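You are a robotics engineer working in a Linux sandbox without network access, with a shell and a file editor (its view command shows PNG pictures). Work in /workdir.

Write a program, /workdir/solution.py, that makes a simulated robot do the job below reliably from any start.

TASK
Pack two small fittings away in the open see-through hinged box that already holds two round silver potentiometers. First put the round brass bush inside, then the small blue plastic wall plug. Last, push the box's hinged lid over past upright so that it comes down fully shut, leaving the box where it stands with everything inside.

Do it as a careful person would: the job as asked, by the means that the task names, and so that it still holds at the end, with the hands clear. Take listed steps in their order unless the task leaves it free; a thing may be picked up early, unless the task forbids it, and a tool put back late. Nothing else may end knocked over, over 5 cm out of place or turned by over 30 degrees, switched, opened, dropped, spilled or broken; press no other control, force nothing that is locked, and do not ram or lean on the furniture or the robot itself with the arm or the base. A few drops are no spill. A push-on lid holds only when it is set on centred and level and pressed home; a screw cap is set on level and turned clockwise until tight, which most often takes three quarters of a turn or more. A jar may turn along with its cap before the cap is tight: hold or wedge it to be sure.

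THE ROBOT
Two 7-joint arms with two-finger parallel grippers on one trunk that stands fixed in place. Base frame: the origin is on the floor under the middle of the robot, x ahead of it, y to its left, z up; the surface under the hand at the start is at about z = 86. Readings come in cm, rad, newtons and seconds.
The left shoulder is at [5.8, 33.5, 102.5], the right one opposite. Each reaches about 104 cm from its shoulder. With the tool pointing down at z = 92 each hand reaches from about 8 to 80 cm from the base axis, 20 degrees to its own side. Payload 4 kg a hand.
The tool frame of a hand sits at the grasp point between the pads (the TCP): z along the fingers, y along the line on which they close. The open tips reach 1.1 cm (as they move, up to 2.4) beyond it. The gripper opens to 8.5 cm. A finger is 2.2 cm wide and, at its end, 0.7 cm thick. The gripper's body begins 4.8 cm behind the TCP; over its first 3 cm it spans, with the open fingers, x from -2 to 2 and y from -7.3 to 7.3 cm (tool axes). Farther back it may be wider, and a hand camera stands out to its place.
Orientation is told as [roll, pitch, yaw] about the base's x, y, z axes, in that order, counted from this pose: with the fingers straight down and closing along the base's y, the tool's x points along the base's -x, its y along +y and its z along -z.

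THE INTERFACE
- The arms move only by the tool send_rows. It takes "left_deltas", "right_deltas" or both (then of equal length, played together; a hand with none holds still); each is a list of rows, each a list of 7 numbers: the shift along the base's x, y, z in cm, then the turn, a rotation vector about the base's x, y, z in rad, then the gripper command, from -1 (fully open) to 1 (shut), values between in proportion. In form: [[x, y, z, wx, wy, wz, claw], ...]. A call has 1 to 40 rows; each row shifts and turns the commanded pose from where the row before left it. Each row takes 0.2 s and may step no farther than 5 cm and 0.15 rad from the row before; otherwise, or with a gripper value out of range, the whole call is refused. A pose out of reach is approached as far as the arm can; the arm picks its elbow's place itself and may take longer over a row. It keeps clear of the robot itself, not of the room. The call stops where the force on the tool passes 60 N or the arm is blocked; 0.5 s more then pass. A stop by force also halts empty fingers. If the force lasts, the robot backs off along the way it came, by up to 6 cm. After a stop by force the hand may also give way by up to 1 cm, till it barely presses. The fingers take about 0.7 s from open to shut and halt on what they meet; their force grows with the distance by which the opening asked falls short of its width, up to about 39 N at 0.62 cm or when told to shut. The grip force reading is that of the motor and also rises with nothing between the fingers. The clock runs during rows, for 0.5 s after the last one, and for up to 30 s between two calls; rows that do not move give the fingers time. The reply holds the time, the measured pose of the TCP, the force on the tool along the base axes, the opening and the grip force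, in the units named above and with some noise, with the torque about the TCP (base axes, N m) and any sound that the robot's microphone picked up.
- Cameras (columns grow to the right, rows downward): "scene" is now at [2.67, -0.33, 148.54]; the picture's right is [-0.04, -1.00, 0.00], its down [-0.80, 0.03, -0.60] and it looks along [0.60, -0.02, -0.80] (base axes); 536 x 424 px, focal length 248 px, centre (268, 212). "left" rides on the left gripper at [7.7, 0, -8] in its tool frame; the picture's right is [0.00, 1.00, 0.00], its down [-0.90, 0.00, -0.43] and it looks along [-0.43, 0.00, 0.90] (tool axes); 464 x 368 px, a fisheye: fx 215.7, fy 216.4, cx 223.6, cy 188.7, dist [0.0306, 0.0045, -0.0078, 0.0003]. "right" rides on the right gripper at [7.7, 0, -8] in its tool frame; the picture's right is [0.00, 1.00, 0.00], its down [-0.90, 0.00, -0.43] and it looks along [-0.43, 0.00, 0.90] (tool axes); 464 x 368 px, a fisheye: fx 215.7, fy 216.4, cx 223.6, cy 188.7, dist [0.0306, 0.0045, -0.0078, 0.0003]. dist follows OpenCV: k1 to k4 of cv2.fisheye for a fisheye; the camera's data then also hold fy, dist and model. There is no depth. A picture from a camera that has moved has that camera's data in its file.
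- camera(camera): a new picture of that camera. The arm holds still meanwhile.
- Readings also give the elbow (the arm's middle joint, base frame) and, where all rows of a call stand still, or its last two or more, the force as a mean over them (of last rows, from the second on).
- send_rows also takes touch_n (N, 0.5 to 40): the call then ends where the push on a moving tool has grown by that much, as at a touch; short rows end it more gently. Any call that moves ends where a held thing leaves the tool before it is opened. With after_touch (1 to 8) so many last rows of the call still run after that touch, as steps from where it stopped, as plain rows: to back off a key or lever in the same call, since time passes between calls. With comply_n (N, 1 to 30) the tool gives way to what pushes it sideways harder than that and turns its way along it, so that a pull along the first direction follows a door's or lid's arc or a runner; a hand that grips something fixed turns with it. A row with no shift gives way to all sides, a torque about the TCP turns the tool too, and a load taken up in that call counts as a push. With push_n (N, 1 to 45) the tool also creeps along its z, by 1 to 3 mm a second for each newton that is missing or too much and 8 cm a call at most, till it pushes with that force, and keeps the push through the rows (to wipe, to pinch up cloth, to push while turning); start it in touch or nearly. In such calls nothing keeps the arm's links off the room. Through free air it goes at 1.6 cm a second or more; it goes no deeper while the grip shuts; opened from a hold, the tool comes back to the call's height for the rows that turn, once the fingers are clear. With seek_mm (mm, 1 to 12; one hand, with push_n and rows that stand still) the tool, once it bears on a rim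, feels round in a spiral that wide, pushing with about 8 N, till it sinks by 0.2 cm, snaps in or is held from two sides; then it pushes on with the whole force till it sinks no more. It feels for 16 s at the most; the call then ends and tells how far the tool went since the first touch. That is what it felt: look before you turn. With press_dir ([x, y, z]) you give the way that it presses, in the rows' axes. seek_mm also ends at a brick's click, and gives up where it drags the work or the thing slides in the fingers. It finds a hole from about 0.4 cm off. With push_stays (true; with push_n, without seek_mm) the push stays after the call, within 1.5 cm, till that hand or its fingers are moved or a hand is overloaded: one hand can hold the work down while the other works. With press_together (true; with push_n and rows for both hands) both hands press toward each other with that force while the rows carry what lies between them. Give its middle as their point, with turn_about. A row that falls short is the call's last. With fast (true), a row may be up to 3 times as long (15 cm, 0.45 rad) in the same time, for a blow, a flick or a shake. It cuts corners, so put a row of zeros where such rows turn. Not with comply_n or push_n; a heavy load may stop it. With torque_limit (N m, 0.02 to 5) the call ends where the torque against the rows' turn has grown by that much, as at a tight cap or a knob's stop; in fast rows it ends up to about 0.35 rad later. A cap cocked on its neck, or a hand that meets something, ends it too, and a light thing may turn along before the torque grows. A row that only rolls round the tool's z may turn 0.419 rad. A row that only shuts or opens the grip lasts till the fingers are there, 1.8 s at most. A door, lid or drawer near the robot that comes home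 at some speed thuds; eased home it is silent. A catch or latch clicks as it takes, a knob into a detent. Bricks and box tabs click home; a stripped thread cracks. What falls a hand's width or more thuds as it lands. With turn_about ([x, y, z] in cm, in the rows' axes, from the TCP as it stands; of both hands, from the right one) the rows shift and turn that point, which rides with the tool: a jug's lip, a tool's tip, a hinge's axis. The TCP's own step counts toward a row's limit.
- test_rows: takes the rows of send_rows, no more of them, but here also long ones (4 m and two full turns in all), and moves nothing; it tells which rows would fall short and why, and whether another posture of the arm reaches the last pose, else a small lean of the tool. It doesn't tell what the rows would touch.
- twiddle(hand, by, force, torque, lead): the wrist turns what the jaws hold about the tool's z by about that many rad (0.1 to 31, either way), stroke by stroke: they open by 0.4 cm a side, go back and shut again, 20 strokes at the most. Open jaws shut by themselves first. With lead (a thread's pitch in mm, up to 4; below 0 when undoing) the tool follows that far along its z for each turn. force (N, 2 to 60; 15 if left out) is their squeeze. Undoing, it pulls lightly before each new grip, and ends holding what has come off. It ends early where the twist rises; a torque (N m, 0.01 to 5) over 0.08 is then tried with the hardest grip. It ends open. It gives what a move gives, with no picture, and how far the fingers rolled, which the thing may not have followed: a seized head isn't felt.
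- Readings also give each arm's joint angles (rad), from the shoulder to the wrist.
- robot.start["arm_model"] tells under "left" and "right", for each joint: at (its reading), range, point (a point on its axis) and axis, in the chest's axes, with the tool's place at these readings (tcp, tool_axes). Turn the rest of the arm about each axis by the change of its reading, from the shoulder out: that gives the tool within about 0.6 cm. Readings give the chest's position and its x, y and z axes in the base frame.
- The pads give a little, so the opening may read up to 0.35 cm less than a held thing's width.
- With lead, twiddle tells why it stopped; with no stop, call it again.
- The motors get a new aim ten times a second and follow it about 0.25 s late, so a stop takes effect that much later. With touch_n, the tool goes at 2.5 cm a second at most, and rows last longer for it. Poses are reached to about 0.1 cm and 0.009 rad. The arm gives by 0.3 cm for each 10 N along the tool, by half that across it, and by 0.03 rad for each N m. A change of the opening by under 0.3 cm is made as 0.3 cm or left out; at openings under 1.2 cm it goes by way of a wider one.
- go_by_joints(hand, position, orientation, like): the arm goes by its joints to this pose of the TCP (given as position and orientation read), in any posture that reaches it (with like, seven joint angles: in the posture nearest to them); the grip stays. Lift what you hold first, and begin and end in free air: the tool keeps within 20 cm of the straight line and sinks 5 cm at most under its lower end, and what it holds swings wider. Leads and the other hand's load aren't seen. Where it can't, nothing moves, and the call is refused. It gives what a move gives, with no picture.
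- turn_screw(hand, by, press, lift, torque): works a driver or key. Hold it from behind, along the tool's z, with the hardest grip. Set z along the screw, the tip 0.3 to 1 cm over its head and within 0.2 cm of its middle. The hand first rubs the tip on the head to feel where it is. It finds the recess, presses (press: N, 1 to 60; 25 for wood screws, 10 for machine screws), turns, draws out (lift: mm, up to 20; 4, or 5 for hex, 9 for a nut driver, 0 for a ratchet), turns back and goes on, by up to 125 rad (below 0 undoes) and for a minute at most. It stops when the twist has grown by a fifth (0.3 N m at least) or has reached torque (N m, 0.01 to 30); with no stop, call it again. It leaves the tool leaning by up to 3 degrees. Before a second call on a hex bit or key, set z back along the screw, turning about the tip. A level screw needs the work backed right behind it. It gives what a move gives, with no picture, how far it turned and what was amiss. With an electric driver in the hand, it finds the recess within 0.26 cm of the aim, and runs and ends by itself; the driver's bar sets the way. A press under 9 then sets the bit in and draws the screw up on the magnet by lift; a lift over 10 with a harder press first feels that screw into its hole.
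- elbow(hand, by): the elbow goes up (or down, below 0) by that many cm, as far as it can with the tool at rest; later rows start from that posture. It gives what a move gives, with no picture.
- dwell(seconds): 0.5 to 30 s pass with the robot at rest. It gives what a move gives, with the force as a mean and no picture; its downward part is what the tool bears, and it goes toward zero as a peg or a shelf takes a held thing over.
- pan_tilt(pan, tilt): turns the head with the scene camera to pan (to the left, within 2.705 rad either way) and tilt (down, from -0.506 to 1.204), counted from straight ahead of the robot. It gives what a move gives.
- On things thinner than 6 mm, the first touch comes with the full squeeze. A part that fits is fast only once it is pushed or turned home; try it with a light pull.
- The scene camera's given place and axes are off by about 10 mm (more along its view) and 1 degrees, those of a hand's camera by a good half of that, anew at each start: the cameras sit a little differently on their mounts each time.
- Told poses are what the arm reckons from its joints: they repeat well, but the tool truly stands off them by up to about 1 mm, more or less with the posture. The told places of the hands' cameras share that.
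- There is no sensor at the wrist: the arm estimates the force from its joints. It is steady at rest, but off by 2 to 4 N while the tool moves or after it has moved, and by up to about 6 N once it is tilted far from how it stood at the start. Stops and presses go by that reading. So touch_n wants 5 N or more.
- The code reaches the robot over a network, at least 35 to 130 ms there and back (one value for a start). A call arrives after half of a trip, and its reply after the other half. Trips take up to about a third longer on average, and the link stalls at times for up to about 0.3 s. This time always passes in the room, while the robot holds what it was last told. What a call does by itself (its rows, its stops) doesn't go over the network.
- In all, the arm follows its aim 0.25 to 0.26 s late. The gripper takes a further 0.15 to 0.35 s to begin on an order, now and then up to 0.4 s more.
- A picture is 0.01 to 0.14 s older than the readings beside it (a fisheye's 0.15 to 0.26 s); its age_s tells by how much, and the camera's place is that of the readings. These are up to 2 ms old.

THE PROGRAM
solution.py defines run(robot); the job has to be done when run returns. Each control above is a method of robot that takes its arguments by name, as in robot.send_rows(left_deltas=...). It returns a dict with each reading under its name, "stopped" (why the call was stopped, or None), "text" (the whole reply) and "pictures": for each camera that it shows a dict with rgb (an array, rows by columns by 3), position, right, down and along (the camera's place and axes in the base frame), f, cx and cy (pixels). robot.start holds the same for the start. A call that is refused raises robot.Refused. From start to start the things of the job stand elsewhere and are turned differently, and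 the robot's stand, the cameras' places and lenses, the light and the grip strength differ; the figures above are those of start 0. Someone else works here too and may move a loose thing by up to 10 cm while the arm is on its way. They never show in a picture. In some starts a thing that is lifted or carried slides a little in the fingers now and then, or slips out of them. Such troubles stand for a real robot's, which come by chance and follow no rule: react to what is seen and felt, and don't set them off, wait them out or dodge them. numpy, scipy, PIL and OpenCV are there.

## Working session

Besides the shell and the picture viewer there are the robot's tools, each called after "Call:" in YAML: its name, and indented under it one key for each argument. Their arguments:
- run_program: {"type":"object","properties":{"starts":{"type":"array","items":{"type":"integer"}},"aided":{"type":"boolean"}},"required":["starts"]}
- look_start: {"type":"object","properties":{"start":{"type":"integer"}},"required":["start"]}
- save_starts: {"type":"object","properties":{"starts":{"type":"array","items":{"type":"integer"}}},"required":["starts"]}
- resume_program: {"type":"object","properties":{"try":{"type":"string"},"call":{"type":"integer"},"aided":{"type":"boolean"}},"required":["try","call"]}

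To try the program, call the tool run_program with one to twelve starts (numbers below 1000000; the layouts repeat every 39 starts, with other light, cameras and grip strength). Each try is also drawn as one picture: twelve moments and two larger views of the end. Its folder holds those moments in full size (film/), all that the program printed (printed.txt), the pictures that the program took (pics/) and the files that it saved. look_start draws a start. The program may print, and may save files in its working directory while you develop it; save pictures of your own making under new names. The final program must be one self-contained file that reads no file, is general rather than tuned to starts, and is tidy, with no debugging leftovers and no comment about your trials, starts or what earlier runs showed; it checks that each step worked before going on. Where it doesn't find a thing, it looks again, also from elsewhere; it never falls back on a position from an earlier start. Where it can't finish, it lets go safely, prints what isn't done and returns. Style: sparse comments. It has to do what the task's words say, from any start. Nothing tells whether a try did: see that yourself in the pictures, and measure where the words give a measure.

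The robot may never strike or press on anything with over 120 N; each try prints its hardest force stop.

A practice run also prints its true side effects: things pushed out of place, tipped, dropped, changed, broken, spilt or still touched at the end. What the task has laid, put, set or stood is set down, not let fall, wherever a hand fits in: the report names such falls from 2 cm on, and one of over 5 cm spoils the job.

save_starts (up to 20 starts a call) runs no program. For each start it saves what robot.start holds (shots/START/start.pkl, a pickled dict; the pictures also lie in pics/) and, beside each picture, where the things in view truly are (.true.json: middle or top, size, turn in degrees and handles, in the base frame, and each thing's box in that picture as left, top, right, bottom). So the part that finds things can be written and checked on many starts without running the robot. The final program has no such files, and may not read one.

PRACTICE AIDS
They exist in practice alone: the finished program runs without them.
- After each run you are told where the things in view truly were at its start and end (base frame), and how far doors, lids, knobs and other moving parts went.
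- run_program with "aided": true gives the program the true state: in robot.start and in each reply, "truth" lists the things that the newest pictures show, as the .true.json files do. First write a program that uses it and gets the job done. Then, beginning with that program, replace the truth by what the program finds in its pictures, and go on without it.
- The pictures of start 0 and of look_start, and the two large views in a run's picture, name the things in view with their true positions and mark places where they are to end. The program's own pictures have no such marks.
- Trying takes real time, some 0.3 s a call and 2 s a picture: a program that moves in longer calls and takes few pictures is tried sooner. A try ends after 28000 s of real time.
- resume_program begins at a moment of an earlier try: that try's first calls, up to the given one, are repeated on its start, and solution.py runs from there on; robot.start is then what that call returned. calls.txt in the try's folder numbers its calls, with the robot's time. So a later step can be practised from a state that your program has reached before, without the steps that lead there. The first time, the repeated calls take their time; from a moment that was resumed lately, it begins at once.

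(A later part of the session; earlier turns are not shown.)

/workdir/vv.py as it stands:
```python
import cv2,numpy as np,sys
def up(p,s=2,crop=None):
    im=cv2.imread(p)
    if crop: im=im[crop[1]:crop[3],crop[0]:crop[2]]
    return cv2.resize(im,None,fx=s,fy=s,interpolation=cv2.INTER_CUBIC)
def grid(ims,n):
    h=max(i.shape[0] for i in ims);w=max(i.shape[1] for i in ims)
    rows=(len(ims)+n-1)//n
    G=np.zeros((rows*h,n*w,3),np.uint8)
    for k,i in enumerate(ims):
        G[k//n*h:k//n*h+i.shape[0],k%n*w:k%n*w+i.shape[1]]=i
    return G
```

Call:
run_program:
  starts: [40,11,4,5,19,37]
  aided: true

```text
start 40: the program ran to its end; ended at 96 s after 71 calls; force stops 0; side effects: none; picture: runs/009_start40/film.png
truly, at the start (base frame, cm): brass guide bush middle [51.0, 8.0, 86.9], turned -90.0 degrees; clear parts box middle [52.0, -7.0, 87.8], turned -90.0 degrees; blue wall plug middle [49.0, -23.3, 86.2], turned -90.0 degrees; clear box lid middle [56.8, -7.0, 92.5], turned to 120.0 degrees (shut 0.0, open 120.0); volume potentiometer middle [52.0, -10.1, 87.3], turned -74.0 degrees; volume potentiometer middle [52.0, -3.8, 87.3], turned -90.0 degrees; router switch middle [68.6, -8.0, 98.9], turned to -12.0 degrees (shut -12.0, open 12.0); router battery middle [72.5, -8.0, 105.0], turned -90.0 degrees; tape hook middle [44.3, 35.2, 87.2], slid to -0.0 (shut 0.0, open 4.5); tester switch middle [63.9, 9.6, 88.0], turned to -12.0 degrees (shut -12.0, open 12.0); ash practice blank middle [71.0, -30.0, 87.9], turned -90.0 degrees; router motor middle [72.5, -8.0, 96.1], slid to -0.0 (shut 0.0, open 2.2); small tape measure middle [46.5, 38.4, 87.3], turned -90.0 degrees; router bit middle [72.5, -8.0, 90.2], turned to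 -0.0 degrees (shut 0.0, open 360.0); coil tester middle [69.0, 14.0, 88.1], turned -90.0 degrees; mahogany chip middle [65.0, 24.0, 86.5], turned -75.0 degrees
truly, at the end (base frame, cm): brass guide bush middle [51.2, -6.9, 87.3], turned -71.0 degrees; clear parts box middle [52.3, -7.0, 87.8], turned -89.0 degrees; blue wall plug middle [53.7, -6.9, 86.6], turned -89.0 degrees; clear box lid middle [52.2, -7.0, 89.8], turned to -0.0 degrees (shut 0.0, open 120.0); tape hook middle [44.3, 35.2, 87.2], slid to -0.0 (shut 0.0, open 4.5); small tape measure middle [46.5, 38.4, 87.3], turned -90.0 degrees; volume potentiometer middle [52.3, -10.1, 87.3], turned -73.0 degrees; router switch middle [68.6, -8.0, 98.9], turned to -12.0 degrees (shut -12.0, open 12.0); mahogany chip middle [65.0, 24.0, 86.5], turned -75.0 degrees; tester switch middle [63.9, 9.6, 88.0], turned to -12.0 degrees (shut -12.0, open 12.0); router battery middle [72.5, -8.0, 105.0], turned -90.0 degrees; volume potentiometer middle [52.2, -3.8, 87.3], turned -89.0 degrees; beige wood middle [71.0, -27.6, 89.1], slid to 0.0 (shut 0.0, open 1.2); beige wood middle [71.0, -29.2, 89.1], slid to 0.0 (shut 0.0, open 1.2); coil tester middle [69.0, 14.0, 88.1], turned -90.0 degrees; beige wood middle [71.0, -30.8, 89.1], slid to 0.0 (shut 0.0, open 1.2)
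truly, parts that move: clear box lid turns from 0 (shut) to 120 (open) degrees: 120 at the start, -0 to 120 on the way, -0 at the end; router switch turns from -12 (shut) to 12 (open) degrees: -12 at the start, -12 to -12 on the way, -12 at the end; tape hook slides from 0 (shut) to 45 (open) mm: -0 at the start, -0 to -0 on the way, -0 at the end; tester switch turns from -12 (shut) to 12 (open) degrees: -12 at the start, -12 to -12 on the way, -12 at the end; router motor slides from 0 (shut) to 22 (open) mm: -0 at the start, -0 to -0 on the way, -0 at the end; router bit turns from 0 (shut) to 360 (open) degrees: -0 at the start, -0 to -0 on the way, -0 at the end; vice jaw slides from 0 (shut) to 100 (open) mm: -0 at the start, -0 to -0 on the way, -0 at the end; beige wood slides from 0 (shut) to 12 (open) mm: 0 at the start, 0 to 0 on the way, 0 at the end
lean 0.0
grip 2.36
right [51.   -7.   89.61] -> [50.94 -7.   90.02] [-0.004, 0.002, -0.005] 2.36 34.3 [-1.3, -1.2, 2.5] [1.436, 0.759, 1.269, 2.037] stopped in row 11 (right hand): the force on the tool change 36.1 []
tip 0.4100192603511772
right [ 49.   -23.3   87.92] -> [ 49.   -23.29  88.37] [0.0, -0.003, -1.573] 2.01 0.0 [-0.1, 0.0, 3.5] [1.754, 0.468, 0.955, 0.92] stopped in row 11 (right hand): the force on the tool change 51.0 []
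tip [ 48.99998398 -23.29727054  85.94648886]
grip 0.43
lean 0.1
right [51.45 -7.   91.41] -> [51.51 -7.   92.39] [0.004, -0.098, 0.002] 0.0 25.2 [-1.1, -0.9, 2.2] [1.492, 0.787, 1.211, 2.007] stopped in row 14 (right hand): the force on the tool change 90.4 ['heard: thud']
lid tip 3.8800959795072307
clear parts box [52.3, -7.0, 87.8] -89.0 0
brass guide bush [51.2, -6.9, 87.3] -71.0 0
blue wall plug [53.7, -6.9, 86.6] -89.0 0
-0.0
............................................................................................................................................................................................................................................................................................................................................................................................................................................................................................................................................................................................................................................................................................................................................................................................................................................................................................................................................................................................................................................................................................................................................................................................................................................................................................................................................................................................................................................................................................................................................................

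start 11: the program ran to its end; ended at 128 s after 97 calls; force stops 0; side effects: none; picture: runs/009_start11/film.png
truly, at the start (base frame, cm): brass guide bush middle [66.0, 28.0, 86.9], turned -90.0 degrees; clear parts box middle [67.0, 13.0, 87.8], turned -90.0 degrees; blue wall plug middle [64.0, -3.3, 86.2], turned -90.0 degrees; clear box lid middle [71.8, 13.0, 92.5], turned to 120.0 degrees (shut 0.0, open 120.0); volume potentiometer middle [67.0, 9.9, 87.3], turned -74.0 degrees; volume potentiometer middle [67.0, 16.2, 87.3], turned -90.0 degrees
truly, at the end (base frame, cm): brass guide bush middle [66.1, 13.0, 87.3], turned -104.0 degrees; clear parts box middle [67.2, 13.0, 87.8], turned -91.0 degrees; blue wall plug middle [68.9, 12.8, 86.6], turned -82.0 degrees; clear box lid middle [67.1, 13.0, 89.8], turned to -0.0 degrees (shut 0.0, open 120.0); potentiometer shaft middle [67.6, 16.2, 88.7], turned to 0.0 degrees (shut 0.0, open 300.0); volume potentiometer middle [67.3, 16.2, 87.3], turned -91.0 degrees; potentiometer shaft middle [67.6, 10.0, 88.7], turned to 0.0 degrees (shut 0.0, open 300.0); volume potentiometer middle [67.3, 9.9, 87.3], turned -75.0 degrees; tape hook middle [59.3, 55.2, 87.2], slid to -0.0 (shut 0.0, open 4.5); tester switch middle [78.9, 29.6, 88.0], turned to -12.0 degrees (shut -12.0, open 12.0); router switch middle [83.6, 12.0, 98.9], turned to -12.0 degrees (shut -12.0, open 12.0); small tape measure middle [61.5, 58.4, 87.3], turned -90.0 degrees; maple chip middle [77.5, -39.0, 86.5], turned -71.0 degrees; router battery middle [87.5, 12.0, 105.0], turned -90.0 degrees
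truly, parts that move: clear box lid turns from 0 (shut) to 120 (open) degrees: 120 at the start, -0 to 120 on the way, -0 at the end; router switch turns from -12 (shut) to 12 (open) degrees: -12 at the start, -12 to -12 on the way, -12 at the end; tester switch turns from -12 (shut) to 12 (open) degrees: -12 at the start, -12 to -12 on the way, -12 at the end; tape hook slides from 0 (shut) to 45 (open) mm: -0 at the start, -0 to -0 on the way, -0 at the end; router motor slides from 0 (shut) to 22 (open) mm: -0 at the start, -0 to -0 on the way, -0 at the end; router bit turns from 0 (shut) to 360 (open) degrees: -0 at the start, -0 to -0 on the way, -0 at the end; beige wood slides from 0 (shut) to 12 (open) mm: 0 at the start, 0 to 0 on the way, 0 at the end; potentiometer shaft turns from 0 (shut) to 300 (open) degrees: -0 at the start, -0 to -0 on the way, 0 at the end
 guide bush', 'centre': [65.7, 30.4, 86.9], 'size': [3.5, 3.3, 1.8], 'yaw': -85.0, 'tilt': 0, 'foot_top_z': [86.0, 87.8]}
lean 0.0
grip 2.44
left [66.   13.   89.62] -> [65.96 12.98 90.03] [0.0, 0.004, -0.002] 2.44 34.9 [-0.3, 0.7, 1.2] [0.911, 0.428, 1.368, 2.602] stopped in row 11 (left hand): the force on the tool changed 66.9 []
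tip 0.41001922511630085
left [64.   -3.3  87.92] -> [63.96 -3.24 88.42] [-0.002, 0.0, 1.571] 2.04 0.0 [-2.1, 0.2, 3.4] [0.585, 0.194, 1.478, 0.949] stopped in row 14 (left hand): the force on the tool changed 82.0 []
tip [63.96484473 -3.23999901 85.99764059]
grip 0.44
lean 0.24000000000000002
left [66.  13.  91.5] -> [66.06 12.92 92.55] [0.002, -0.241, -0.002] 0.0 25.0 [-0.1, 0.0, 1.9] [1.239, 0.538, 1.037, 2.452] stopped in row 15 (left hand): the force on the tool changed 121.8 ['heard: thud']
lid tip 3.9465517304026765
clear parts box [67.2, 13.0, 87.8] -91.0 0
brass guide bush [66.1, 13.0, 87.3] -104.0 0
blue wall plug [68.9, 12.8, 86.6] -82.0 90
-0.0
............................................................................................................................................................................................................................................................................................................................................................................................................................................................................................................................................................................................................................................................................................................................................................................................................................................................................................................................................................................................................................................................................................................................................................................................................................................................................................................................................................................................................................................................................................................................................................

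start 4: the program ran to its end; ended at 115 s after 78 calls; force stops 0; side effects: none; picture: runs/009_start4/film.png
truly, at the start (base frame, cm): brass guide bush middle [61.0, 13.0, 86.9], turned -90.0 degrees; clear parts box middle [62.0, -2.0, 87.8], turned -90.0 degrees; blue wall plug middle [59.0, -18.3, 86.2], turned -90.0 degrees; clear box lid middle [66.8, -2.0, 92.5], turned to 120.0 degrees (shut 0.0, open 120.0); volume potentiometer middle [62.0, 1.2, 87.3], turned -90.0 degrees; volume potentiometer middle [62.0, -5.1, 87.3], turned -74.0 degrees; tape hook middle [54.3, 40.2, 87.2], slid to -0.0 (shut 0.0, open 4.5); tester switch middle [73.9, 14.6, 88.0], turned to -12.0 degrees (shut -12.0, open 12.0); small tape measure middle [56.5, 43.4, 87.3], turned -90.0 degrees; router switch middle [78.6, -3.0, 98.9], turned to -12.0 degrees (shut -12.0, open 12.0); coil tester middle [79.0, 19.0, 88.1], turned -90.0 degrees; mahogany chip middle [75.0, 29.0, 86.5], turned -75.0 degrees; router battery middle [82.5, -3.0, 105.0], turned -90.0 degrees; cream spare pickup middle [79.5, 10.5, 87.0], turned 2.0 degrees; white spare pickup middle [79.5, 6.5, 87.0], turned -3.0 degrees; vice jaw middle [42.1, 47.0, 81.2], slid to -0.0 (shut 0.0, open 10.0)
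truly, at the end (base frame, cm): brass guide bush middle [61.1, -2.1, 87.3], turned -107.0 degrees; clear parts box middle [62.1, -2.0, 87.8], turned -89.0 degrees; blue wall plug middle [63.9, -1.9, 86.6], turned -80.0 degrees; clear box lid middle [62.0, -2.0, 89.8], turned to -0.0 degrees (shut 0.0, open 120.0); small tape measure middle [56.5, 43.4, 87.3], turned -90.0 degrees; potentiometer shaft middle [62.5, -5.0, 88.7], turned to 0.0 degrees (shut 0.0, open 300.0); volume potentiometer middle [62.2, -5.1, 87.3], turned -73.0 degrees; vice jaw middle [42.1, 47.0, 81.2], slid to -0.0 (shut 0.0, open 10.0); potentiometer shaft middle [62.4, 1.2, 88.7], turned to 0.0 degrees (shut 0.0, open 300.0); tester switch middle [73.9, 14.6, 88.0], turned to -12.0 degrees (shut -12.0, open 12.0); mahogany chip middle [75.0, 29.0, 86.5], turned -75.0 degrees; volume potentiometer middle [62.1, 1.2, 87.3], turned -89.0 degrees; vice handle middle [42.0, 46.2, 76.7], turned to -0.0 degrees (shut 0.0, open 4500.0); coil tester middle [79.0, 19.0, 88.1], turned -90.0 degrees; beige wood middle [81.0, -25.8, 89.1], slid to 0.0 (shut 0.0, open 1.2); beige wood middle [81.0, -27.4, 89.1], slid to 0.0 (shut 0.0, open 1.2)
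truly, parts that move: clear box lid turns from 0 (shut) to 120 (open) degrees: 120 at the start, -0 to 120 on the way, -0 at the end; tape hook slides from 0 (shut) to 45 (open) mm: -0 at the start, -0 to -0 on the way, -0 at the end; tester switch turns from -12 (shut) to 12 (open) degrees: -12 at the start, -12 to -12 on the way, -12 at the end; router switch turns from -12 (shut) to 12 (open) degrees: -12 at the start, -12 to -12 on the way, -12 at the end; vice jaw slides from 0 (shut) to 100 (open) mm: -0 at the start, -0 to -0 on the way, -0 at the end; vice handle turns from 0 (shut) to 4500 (open) degrees: -0 at the start, -0 to -0 on the way, -0 at the end; router motor slides from 0 (shut) to 22 (open) mm: -0 at the start, -0 to -0 on the way, -0 at the end; router bit turns from 0 (shut) to 360 (open) degrees: -0 at the start, -0 to -0 on the way, -0 at the end
lean 0.0
grip 2.37
left [61.   -2.   89.57] -> [60.99 -2.08 89.98] [0.0, 0.0, 0.001] 2.37 33.0 [3.0, 0.3, 2.6] [0.792, 0.377, 1.414, 2.403] stopped in row 10 (left hand): the force on the tool changed 42.7 []
tip 0.40999518596908047
right [ 59.   -18.3   87.92] -> [ 58.99 -18.27  88.51] [-0.002, 0.0, -1.571] 1.95 0.1 [-0.7, -0.8, 0.8] [1.351, 0.168, 1.086, 1.178] stopped in row 12 (right hand): the force on the tool change 68.7 []
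tip [ 58.98514856 -18.26999901  86.08428563]
grip 0.44
lean 0.22000000000000003
right [60.95 -2.   91.49] -> [60.9  -2.03 92.61] [0.002, -0.222, 0.003] 0.0 22.9 [0.3, 0.4, 2.4] [1.199, 0.545, 1.1, 2.26] stopped in row 13 (right hand): the force on the tool change 108.7 ['heard: thud']
lid tip 4.017458942672117
clear parts box [62.1, -2.0, 87.8] -89.0 0
brass guide bush [61.1, -2.1, 87.3] -107.0 0
blue wall plug [63.9, -1.9, 86.6] -80.0 0
-0.0
............................................................................................................................................................................................................................................................................................................................................................................................................................................................................................................................................................................................................................................................................................................................................................................................................................................................................................................................................................................................................................................................................................................................................................................................................................................................................................................................................................................................................................................................................................................................................................

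start 5: the program ran to its end; ended at 95 s after 69 calls; force stops 0; side effects: none; picture: runs/009_start5/film.png
truly, at the start (base frame, cm): brass guide bush middle [61.0, 8.0, 86.9], turned -90.0 degrees; clear parts box middle [62.0, -7.0, 87.8], turned -90.0 degrees; blue wall plug middle [59.0, -23.3, 86.2], turned -90.0 degrees; clear box lid middle [66.8, -7.0, 92.5], turned to 120.0 degrees (shut 0.0, open 120.0); volume potentiometer middle [62.0, -3.8, 87.3], turned -90.0 degrees; tape hook middle [54.3, 35.2, 87.2], slid to -0.0 (shut 0.0, open 4.5); volume potentiometer middle [62.0, -10.1, 87.3], turned -74.0 degrees; tester switch middle [73.9, 9.6, 88.0], turned to -12.0 degrees (shut -12.0, open 12.0); small tape measure middle [56.5, 38.4, 87.3], turned -90.0 degrees; mahogany chip middle [75.0, 24.0, 86.5], turned -75.0 degrees; coil tester middle [79.0, 14.0, 88.1], turned -90.0 degrees; router switch middle [78.6, -8.0, 98.9], turned to -12.0 degrees (shut -12.0, open 12.0); vice jaw middle [42.1, 42.0, 81.2], slid to -0.0 (shut 0.0, open 10.0); cream spare pickup middle [79.5, 5.5, 87.0], turned 2.0 degrees; white spare pickup middle [79.5, 1.5, 87.0], turned -3.0 degrees; router battery middle [82.5, -8.0, 105.0], turned -90.0 degrees
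truly, at the end (base frame, cm): brass guide bush middle [61.1, -7.0, 87.3], turned -73.0 degrees; clear parts box middle [62.0, -7.0, 87.8], turned -90.0 degrees; blue wall plug middle [59.5, -7.0, 87.7], turned -90.0 degrees; clear box lid middle [61.9, -7.0, 89.8], turned to -0.0 degrees (shut 0.0, open 120.0); tape hook middle [54.3, 35.2, 87.2], slid to -0.0 (shut 0.0, open 4.5); small tape measure middle [56.5, 38.4, 87.3], turned -90.0 degrees; volume potentiometer middle [62.0, -10.1, 87.3], turned -74.0 degrees; vice jaw middle [42.1, 42.0, 81.2], slid to -0.0 (shut 0.0, open 10.0); volume potentiometer middle [62.0, -3.8, 87.3], turned -90.0 degrees; mahogany chip middle [75.0, 24.0, 86.5], turned -75.0 degrees; tester switch middle [73.9, 9.6, 88.0], turned to -12.0 degrees (shut -12.0, open 12.0); router switch middle [78.6, -8.0, 98.9], turned to -12.0 degrees (shut -12.0, open 12.0); vice handle middle [42.0, 41.2, 76.7], turned to -0.0 degrees (shut 0.0, open 4500.0); router battery middle [82.5, -8.0, 105.0], turned -90.0 degrees; coil tester middle [79.0, 14.0, 88.1], turned -90.0 degrees; long clamp handle middle [40.3, 62.7, 101.5], turned to -100.0 degrees (shut -540.0, open 1440.0)
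truly, parts that move: clear box lid turns from 0 (shut) to 120 (open) degrees: 120 at the start, -0 to 120 on the way, -0 at the end; tape hook slides from 0 (shut) to 45 (open) mm: -0 at the start, -0 to -0 on the way, -0 at the end; tester switch turns from -12 (shut) to 12 (open) degrees: -12 at the start, -12 to -12 on the way, -12 at the end; router switch turns from -12 (shut) to 12 (open) degrees: -12 at the start, -12 to -12 on the way, -12 at the end; vice jaw slides from 0 (shut) to 100 (open) mm: -0 at the start, -0 to -0 on the way, -0 at the end; vice handle turns from 0 (shut) to 4500 (open) degrees: -0 at the start, -0 to -0 on the way, -0 at the end; long clamp handle turns from -540 (shut) to 1440 (open) degrees: -100 at the start, -100 to -100 on the way, -100 at the end; long clamp head slides from -40 (shut) to 39 (open) mm: 0 at the start, 0 to 0 on the way, 0 at the end
9068672297
right [ 59.   -23.3   87.92] -> [ 58.91 -23.3   88.4 ] [-0.004, 0.002, -1.567] 2.03 0.0 [-1.0, -2.5, 2.7] [1.395, 0.297, 1.082, 1.169] stopped in row 12 (right hand): the force on the tool change 51.7 []
tip [ 58.90029068 -23.29519136  85.97726965]
grip 0.43
right [62.31 -7.   93.  ] -> [62.3  -7.05 92.99] [0.265, 0.005, -1.569] 0.0 34.4 [-0.6, -1.7, 2.0] [1.314, 0.426, 0.967, 0.815] stopped in row 2 (right hand): the held thing left the tool; 63.5 []
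LOST plug
{'name': 'blue wall plug', 'centre': [59.5, -7.0, 87.7], 'size': [4.6, 0.4, 0.5], 'yaw': -90.0, 'tilt': 180, 'foot_top_z': [87.5, 88.0]}
lean 0.16000000000000003
right [61.   -7.   91.45] -> [61.02 -7.01 92.5 ] [0.003, -0.158, -0.002] 0.0 31.7 [-0.8, -2.6, 1.9] [1.225, 0.627, 1.169, 2.279] stopped in row 14 (right hand): the force on the tool change 88.4 []
lid tip 3.943122609013325
clear parts box [62.0, -7.0, 87.8] -90.0 0
brass guide bush [61.1, -7.0, 87.3] -73.0 0
blue wall plug [59.5, -7.0, 87.7] -90.0 180
-0.0
............................................................................................................................................................................................................................................................................................................................................................................................................................................................................................................................................................................................................................................................................................................................................................................................................................................................................................................................................................................................................................................................................................................................................................................................................................................................................................................................................................................................................................................................................................................................................................

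start 19: the program ran to its end; ended at 97 s after 71 calls; force stops 0; side effects: none; picture: runs/009_start19/film.png
truly, at the start (base frame, cm): brass guide bush middle [51.0, 28.0, 86.9], turned -90.0 degrees; clear parts box middle [52.0, 13.0, 87.8], turned -90.0 degrees; blue wall plug middle [49.0, -3.3, 86.2], turned -90.0 degrees; clear box lid middle [56.8, 13.0, 92.5], turned to 120.0 degrees (shut 0.0, open 120.0); volume potentiometer middle [52.0, 9.9, 87.3], turned -74.0 degrees; router switch middle [68.6, 12.0, 98.9], turned to -12.0 degrees (shut -12.0, open 12.0); router battery middle [72.5, 12.0, 105.0], turned -90.0 degrees; beige wood middle [71.0, -7.6, 89.1], slid to 0.0 (shut 0.0, open 1.2); volume potentiometer middle [52.0, 16.2, 87.3], turned -90.0 degrees; beige wood middle [71.0, -9.2, 89.1], slid to 0.0 (shut 0.0, open 1.2); beige wood middle [71.0, -10.8, 89.1], slid to 0.0 (shut 0.0, open 1.2); beige wood middle [71.0, -12.4, 89.1], slid to 0.0 (shut 0.0, open 1.2); router motor middle [72.5, 12.0, 96.1], slid to -0.0 (shut 0.0, open 2.2); ash practice blank middle [71.0, -10.0, 87.9], turned -90.0 degrees; tester switch middle [63.9, 29.6, 88.0], turned to -12.0 degrees (shut -12.0, open 12.0); router bit middle [72.5, 12.0, 90.2], turned to -0.0 degrees (shut 0.0, open 360.0)
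truly, at the end (base frame, cm): brass guide bush middle [51.2, 12.9, 87.3], turned -108.0 degrees; clear parts box middle [52.2, 13.0, 87.8], turned -91.0 degrees; blue wall plug middle [53.7, 13.0, 86.6], turned -89.0 degrees; clear box lid middle [52.2, 13.0, 89.8], turned to -0.0 degrees (shut 0.0, open 120.0); potentiometer shaft middle [52.5, 16.2, 88.7], turned to 0.0 degrees (shut 0.0, open 300.0); volume potentiometer middle [52.2, 16.2, 87.3], turned -91.0 degrees; potentiometer shaft middle [52.5, 10.0, 88.7], turned to 0.0 degrees (shut 0.0, open 300.0); router switch middle [68.6, 12.0, 98.9], turned to -12.0 degrees (shut -12.0, open 12.0); tester switch middle [63.9, 29.6, 88.0], turned to -12.0 degrees (shut -12.0, open 12.0); volume potentiometer middle [52.2, 9.9, 87.3], turned -75.0 degrees; router battery middle [72.5, 12.0, 105.0], turned -90.0 degrees; router motor middle [72.5, 12.0, 96.1], slid to -0.0 (shut 0.0, open 2.2); coil tester middle [69.0, 34.0, 88.1], turned -90.0 degrees; cream spare pickup middle [69.5, 25.5, 87.0], turned 2.0 degrees; maple chip middle [62.5, -39.0, 86.5], turned -71.0 degrees; white spare pickup middle [69.5, 21.5, 87.0], turned -3.0 degrees
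truly, parts that move: clear box lid turns from 0 (shut) to 120 (open) degrees: 120 at the start, -0 to 120 on the way, -0 at the end; router switch turns from -12 (shut) to 12 (open) degrees: -12 at the start, -12 to -12 on the way, -12 at the end; beige wood slides from 0 (shut) to 12 (open) mm: 0 at the start, 0 to 0 on the way, 0 at the end; router motor slides from 0 (shut) to 22 (open) mm: -0 at the start, -0 to -0 on the way, -0 at the end; tester switch turns from -12 (shut) to 12 (open) degrees: -12 at the start, -12 to -12 on the way, -12 at the end; router bit turns from 0 (shut) to 360 (open) degrees: -0 at the start, -0 to -0 on the way, -0 at the end; potentiometer shaft turns from 0 (shut) to 300 (open) degrees: -0 at the start, -0 to -0 on the way, 0 at the end; potentiometer shaft turns from 0 (shut) to 300 (open) degrees: -0 at the start, -0 to -0 on the way, 0 at the end
lean 0.0
grip 2.35
left [51.   13.   89.61] -> [50.97 12.96 90.01] [0.002, 0.004, 0.001] 2.35 20.3 [0.2, 1.2, 0.8] [1.539, 0.784, 1.246, 2.087] stopped in row 11 (left hand): the force on the tool changed 36.5 []
tip 0.4000192646010561
left [49.   -3.3  87.92] -> [49.   -3.3  88.44] [0.0, -0.005, 1.571] 2.05 0.0 [0.5, 0.8, 1.2] [1.283, 0.548, 1.203, 0.49] stopped in row 13 (left hand): the force on the tool changed 52.3 []
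tip [48.99999753 -3.2878902  86.01806072]
grip 0.45
lean 0.1
left [51.35 13.   91.41] -> [51.43 13.05 92.41] [0.0, -0.096, -0.002] 0.0 10.1 [-0.7, 0.6, 1.2] [1.593, 0.801, 1.187, 2.063] stopped in row 12 (left hand): the force on the tool changed 91.7 []
lid tip 3.899609646558388
clear parts box [52.2, 13.0, 87.8] -91.0 0
brass guide bush [51.2, 12.9, 87.3] -108.0 0
blue wall plug [53.7, 13.0, 86.6] -89.0 0
-0.0
............................................................................................................................................................................................................................................................................................................................................................................................................................................................................................................................................................................................................................................................................................................................................................................................................................................................................................................................................................................................................................................................................................................................................................................................................................................................................................................................................................................................................................................................................................................................................................

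start 37: the program ran to its end; ended at 128 s after 79 calls; force stops 0; side effects: none; picture: runs/009_start37/film.png
truly, at the start (base frame, cm): brass guide bush middle [61.0, 18.0, 86.9], turned -90.0 degrees; clear parts box middle [62.0, 3.0, 87.8], turned -90.0 degrees; clear box lid middle [66.8, 3.0, 92.5], turned to 120.0 degrees (shut 0.0, open 120.0); long clamp handle middle [40.4, 72.7, 101.5], turned to -100.0 degrees (shut -540.0, open 1440.0); long clamp head middle [41.1, 72.0, 94.7], slid to 0.0 (shut -4.0, open 3.9); long clamp jaw middle [39.6, 73.0, 91.1], slid to -0.05 (shut -0.3, open 0.8); volume potentiometer middle [62.0, -0.1, 87.3], turned -74.0 degrees; vice jaw middle [42.1, 52.0, 81.2], slid to -0.0 (shut 0.0, open 10.0); volume potentiometer middle [62.0, 6.2, 87.3], turned -90.0 degrees; long bar clamp middle [38.6, 74.4, 80.0], turned -90.0 degrees; long bass pickup middle [24.8, 91.6, 92.9], turned -90.0 degrees; tape hook middle [54.3, 45.2, 87.2], slid to -0.0 (shut 0.0, open 4.5); small tape measure middle [56.5, 48.4, 87.3], turned -90.0 degrees; black bass bridge middle [19.6, 87.8, 91.5], turned -87.0 degrees; router switch middle [78.6, 2.0, 98.9], turned to -12.0 degrees (shut -12.0, open 12.0); vice handle middle [42.0, 51.2, 76.7], turned to -0.0 degrees (shut 0.0, open 4500.0)
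truly, at the end (base frame, cm): brass guide bush middle [61.1, 2.9, 87.3], turned -107.0 degrees; clear parts box middle [62.2, 3.0, 87.8], turned -89.0 degrees; blue wall plug middle [63.6, 3.0, 86.6], turned -88.0 degrees; clear box lid middle [62.1, 3.0, 89.8], turned to -0.0 degrees (shut 0.0, open 120.0); potentiometer shaft middle [62.4, 6.2, 88.7], turned to 0.0 degrees (shut 0.0, open 300.0); small tape measure middle [56.5, 48.4, 87.3], turned -90.0 degrees; volume potentiometer middle [62.1, 6.2, 87.3], turned -89.0 degrees; tester switch middle [73.9, 19.6, 88.0], turned to -12.0 degrees (shut -12.0, open 12.0); potentiometer shaft middle [62.5, 0.0, 88.7], turned to 0.0 degrees (shut 0.0, open 300.0); mahogany chip middle [75.0, 34.0, 86.5], turned -75.0 degrees; volume potentiometer middle [62.2, -0.1, 87.3], turned -73.0 degrees; vice jaw middle [42.1, 52.0, 81.2], slid to -0.0 (shut 0.0, open 10.0); coil tester middle [79.0, 24.0, 88.1], turned -90.0 degrees; beige wood middle [81.0, -22.4, 89.1], slid to 0.0 (shut 0.0, open 1.2); beige wood middle [81.0, -20.8, 89.1], slid to 0.0 (shut 0.0, open 1.2); router switch middle [78.6, 2.0, 98.9], turned to -12.0 degrees (shut -12.0, open 12.0)
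truly, parts that move: clear box lid turns from 0 (shut) to 120 (open) degrees: 120 at the start, -0 to 120 on the way, -0 at the end; long clamp handle turns from -540 (shut) to 1440 (open) degrees: -100 at the start, -100 to -100 on the way, -100 at the end; long clamp head slides from -40 (shut) to 39 (open) mm: 0 at the start, 0 to 0 on the way, 0 at the end; long clamp jaw slides from -3 (shut) to 8 (open) mm: -0.5 at the start, -0.5 to -0.5 on the way, -0.5 at the end; vice jaw slides from 0 (shut) to 100 (open) mm: -0 at the start, -0 to -0 on the way, -0 at the end; tape hook slides from 0 (shut) to 45 (open) mm: -0 at the start, -0 to -0 on the way, -0 at the end; router switch turns from -12 (shut) to 12 (open) degrees: -12 at the start, -12 to -12 on the way, -12 at the end; vice handle turns from 0 (shut) to 4500 (open) degrees: -0 at the start, -0 to -0 on the way, -0 at the end
lean 0.0
grip 2.37
left [61.    3.   89.61] -> [60.99  2.95 90.01] [0.002, 0.003, 0.004] 2.37 31.7 [1.4, 0.8, 1.6] [0.942, 0.447, 1.358, 2.403] stopped in row 11 (left hand): the force on the tool changed 50.8 []
tip 0.4000048140092787
right [ 59.   -13.3   87.92] -> [ 58.99 -13.34  88.44] [0.002, -0.002, -1.569] 2.0 0.3 [0.6, 0.1, 1.2] [1.293, 0.08, 1.105, 1.162] stopped in row 14 (right hand): the force on the tool change 77.8 []
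tip [ 58.9948565  -13.34483907  86.0161105 ]
grip 0.44
lean 0.22000000000000003
left [61.05  3.   91.49] -> [61.09  3.   92.49] [-0.002, -0.218, -0.002] 0.0 21.9 [-0.8, 2.2, 2.2] [1.215, 0.55, 1.093, 2.267] stopped in row 13 (left hand): the force on the tool changed 121.7 ['heard: thud']
lid tip 3.895353749896297
clear parts box [62.2, 3.0, 87.8] -89.0 0
brass guide bush [61.1, 2.9, 87.3] -107.0 0
blue wall plug [63.6, 3.0, 86.6] -88.0 0
-0.0
............................................................................................................................................................................................................................................................................................................................................................................................................................................................................................................................................................................................................................................................................................................................................................................................................................................................................................................................................................................................................................................................................................................................................................................................................................................................................................................................................................................................................................................................................................................................................................
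```

```bash
cd /workdir; cat > tr2.py <<'E'
import pickle,sys,glob,numpy as np
from scipy.spatial.transform import Rotation as Rot
def tip_len(w): return np.sqrt(5.75**2-(w/2-0.57)**2)-3.31
for d in sys.argv[1:]:
    print('==',d); lastbox=None
    for s in pickle.load(open(d+'/shots.pkl','rb')):
        T={t['name']:t for t in s['truth'] or []}
        b=T.get('clear parts box'); b=b and (b['centre'][:2],b['yaw'])
        if b and lastbox and b!=lastbox: print('  ',s['tag'],'box ->',b)
        lastbox=b or lastbox
        if 'held' in s['tag'] or 'down' in s['tag'] or 'lost' in s['tag']:
            t=T.get('brass guide bush' if 'bush' in s['tag'] else 'blue wall plug')
            if t:
                R=Rot.from_rotvec(s['turn']); tip=s['at']-tip_len(s['opening'])*R.apply([0,0,1])
                o=R.inv().apply(np.array(t['centre'])-tip)
                if 'held0' in s['tag']: o0=o
                if np.abs(o-o0).max()>0.15 or 'held0' in s['tag']: print('  ',s['tag'],o.round(2),t['tilt'],s['opening'])
E
python3 tr2.py runs/009*; python3 -c "
from vv import *
import pickle,glob
ims=[]
for d in sorted(glob.glob('runs/00[689]*')):
    for s in pickle.load(open(d+'/shots.pkl','rb')):
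        if s['tag']=='cal2': ims.append(cv2.resize(s['pic']['rgb'][:,:,::-1],None,fx=.8,fy=.8,interpolation=cv2.INTER_AREA))
cv2.imwrite('v/a.png',grid(ims[:16],4))
"
```

```text
== runs/009_start11
   bush_held0 [-0.04  0.02 -0.37] 0 2.36
   bush_held1 [ 0.07 -0.16 -4.67] 0 0.0
   bush_lost [ 0.07 -0.16 -4.67] 0 0.0
   bush_held0 [ 0.   -0.   -0.34] 0 2.36
   bush_held1 [ 0.25  2.7  -4.71] 0 0.0
   bush_lost [ 0.25  2.7  -4.71] 0 0.0
   bush_held0 [ 0.04  0.04 -0.32] 0 2.44
   plug_held0 [-0.05 -0.05  0.21] 1 0.44
   plug_down box -> ([67.1, 13.0], -90.0)
   plug_rel box -> ([67.3, 13.0], -91.0)
   plug_in box -> ([67.2, 13.0], -91.0)
== runs/009_start19
   bush_held0 [-0.02 -0.08 -0.3 ] 0 2.35
   plug_held0 [-0.01 -0.    0.22] 0 0.45
   plug_down box -> ([52.1, 13.0], -90.0)
   plug_rel box -> ([52.3, 13.0], -91.0)
   plug_in box -> ([52.2, 13.0], -91.0)
== runs/009_start37
   bush_held0 [ 0.02 -0.04 -0.3 ] 0 2.37
   plug_held0 [0.07 0.   0.21] 0 0.44
   plug_down box -> ([62.1, 3.0], -90.0)
   plug_rel box -> ([62.3, 3.0], -89.0)
   plug_in box -> ([62.2, 3.0], -89.0)
== runs/009_start4
   bush_held0 [ 0.05  0.04 -0.26] 0 2.37
   plug_held0 [ 0.03 -0.01  0.1 ] 0 0.44
   plug_rel box -> ([62.2, -2.0], -89.0)
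   plug_in box -> ([62.1, -2.0], -89.0)
== runs/009_start40
   bush_held0 [ 0.05  0.05 -0.3 ] 0 2.36
   plug_held0 [-0.03 -0.01  0.24] 2 0.43
   plug_rel box -> ([52.3, -7.0], -89.0)
== runs/009_start5
   bush_held0 [ 0.04  0.   -0.37] 0 2.35
   plug_held0 [ 0.   -0.05  0.21] 0 0.43
   plug_held3 [-0.03 -4.09 -1.96] 180 0.0
   plug_lost [-0.03 -4.09 -1.96] 180 0.0
```

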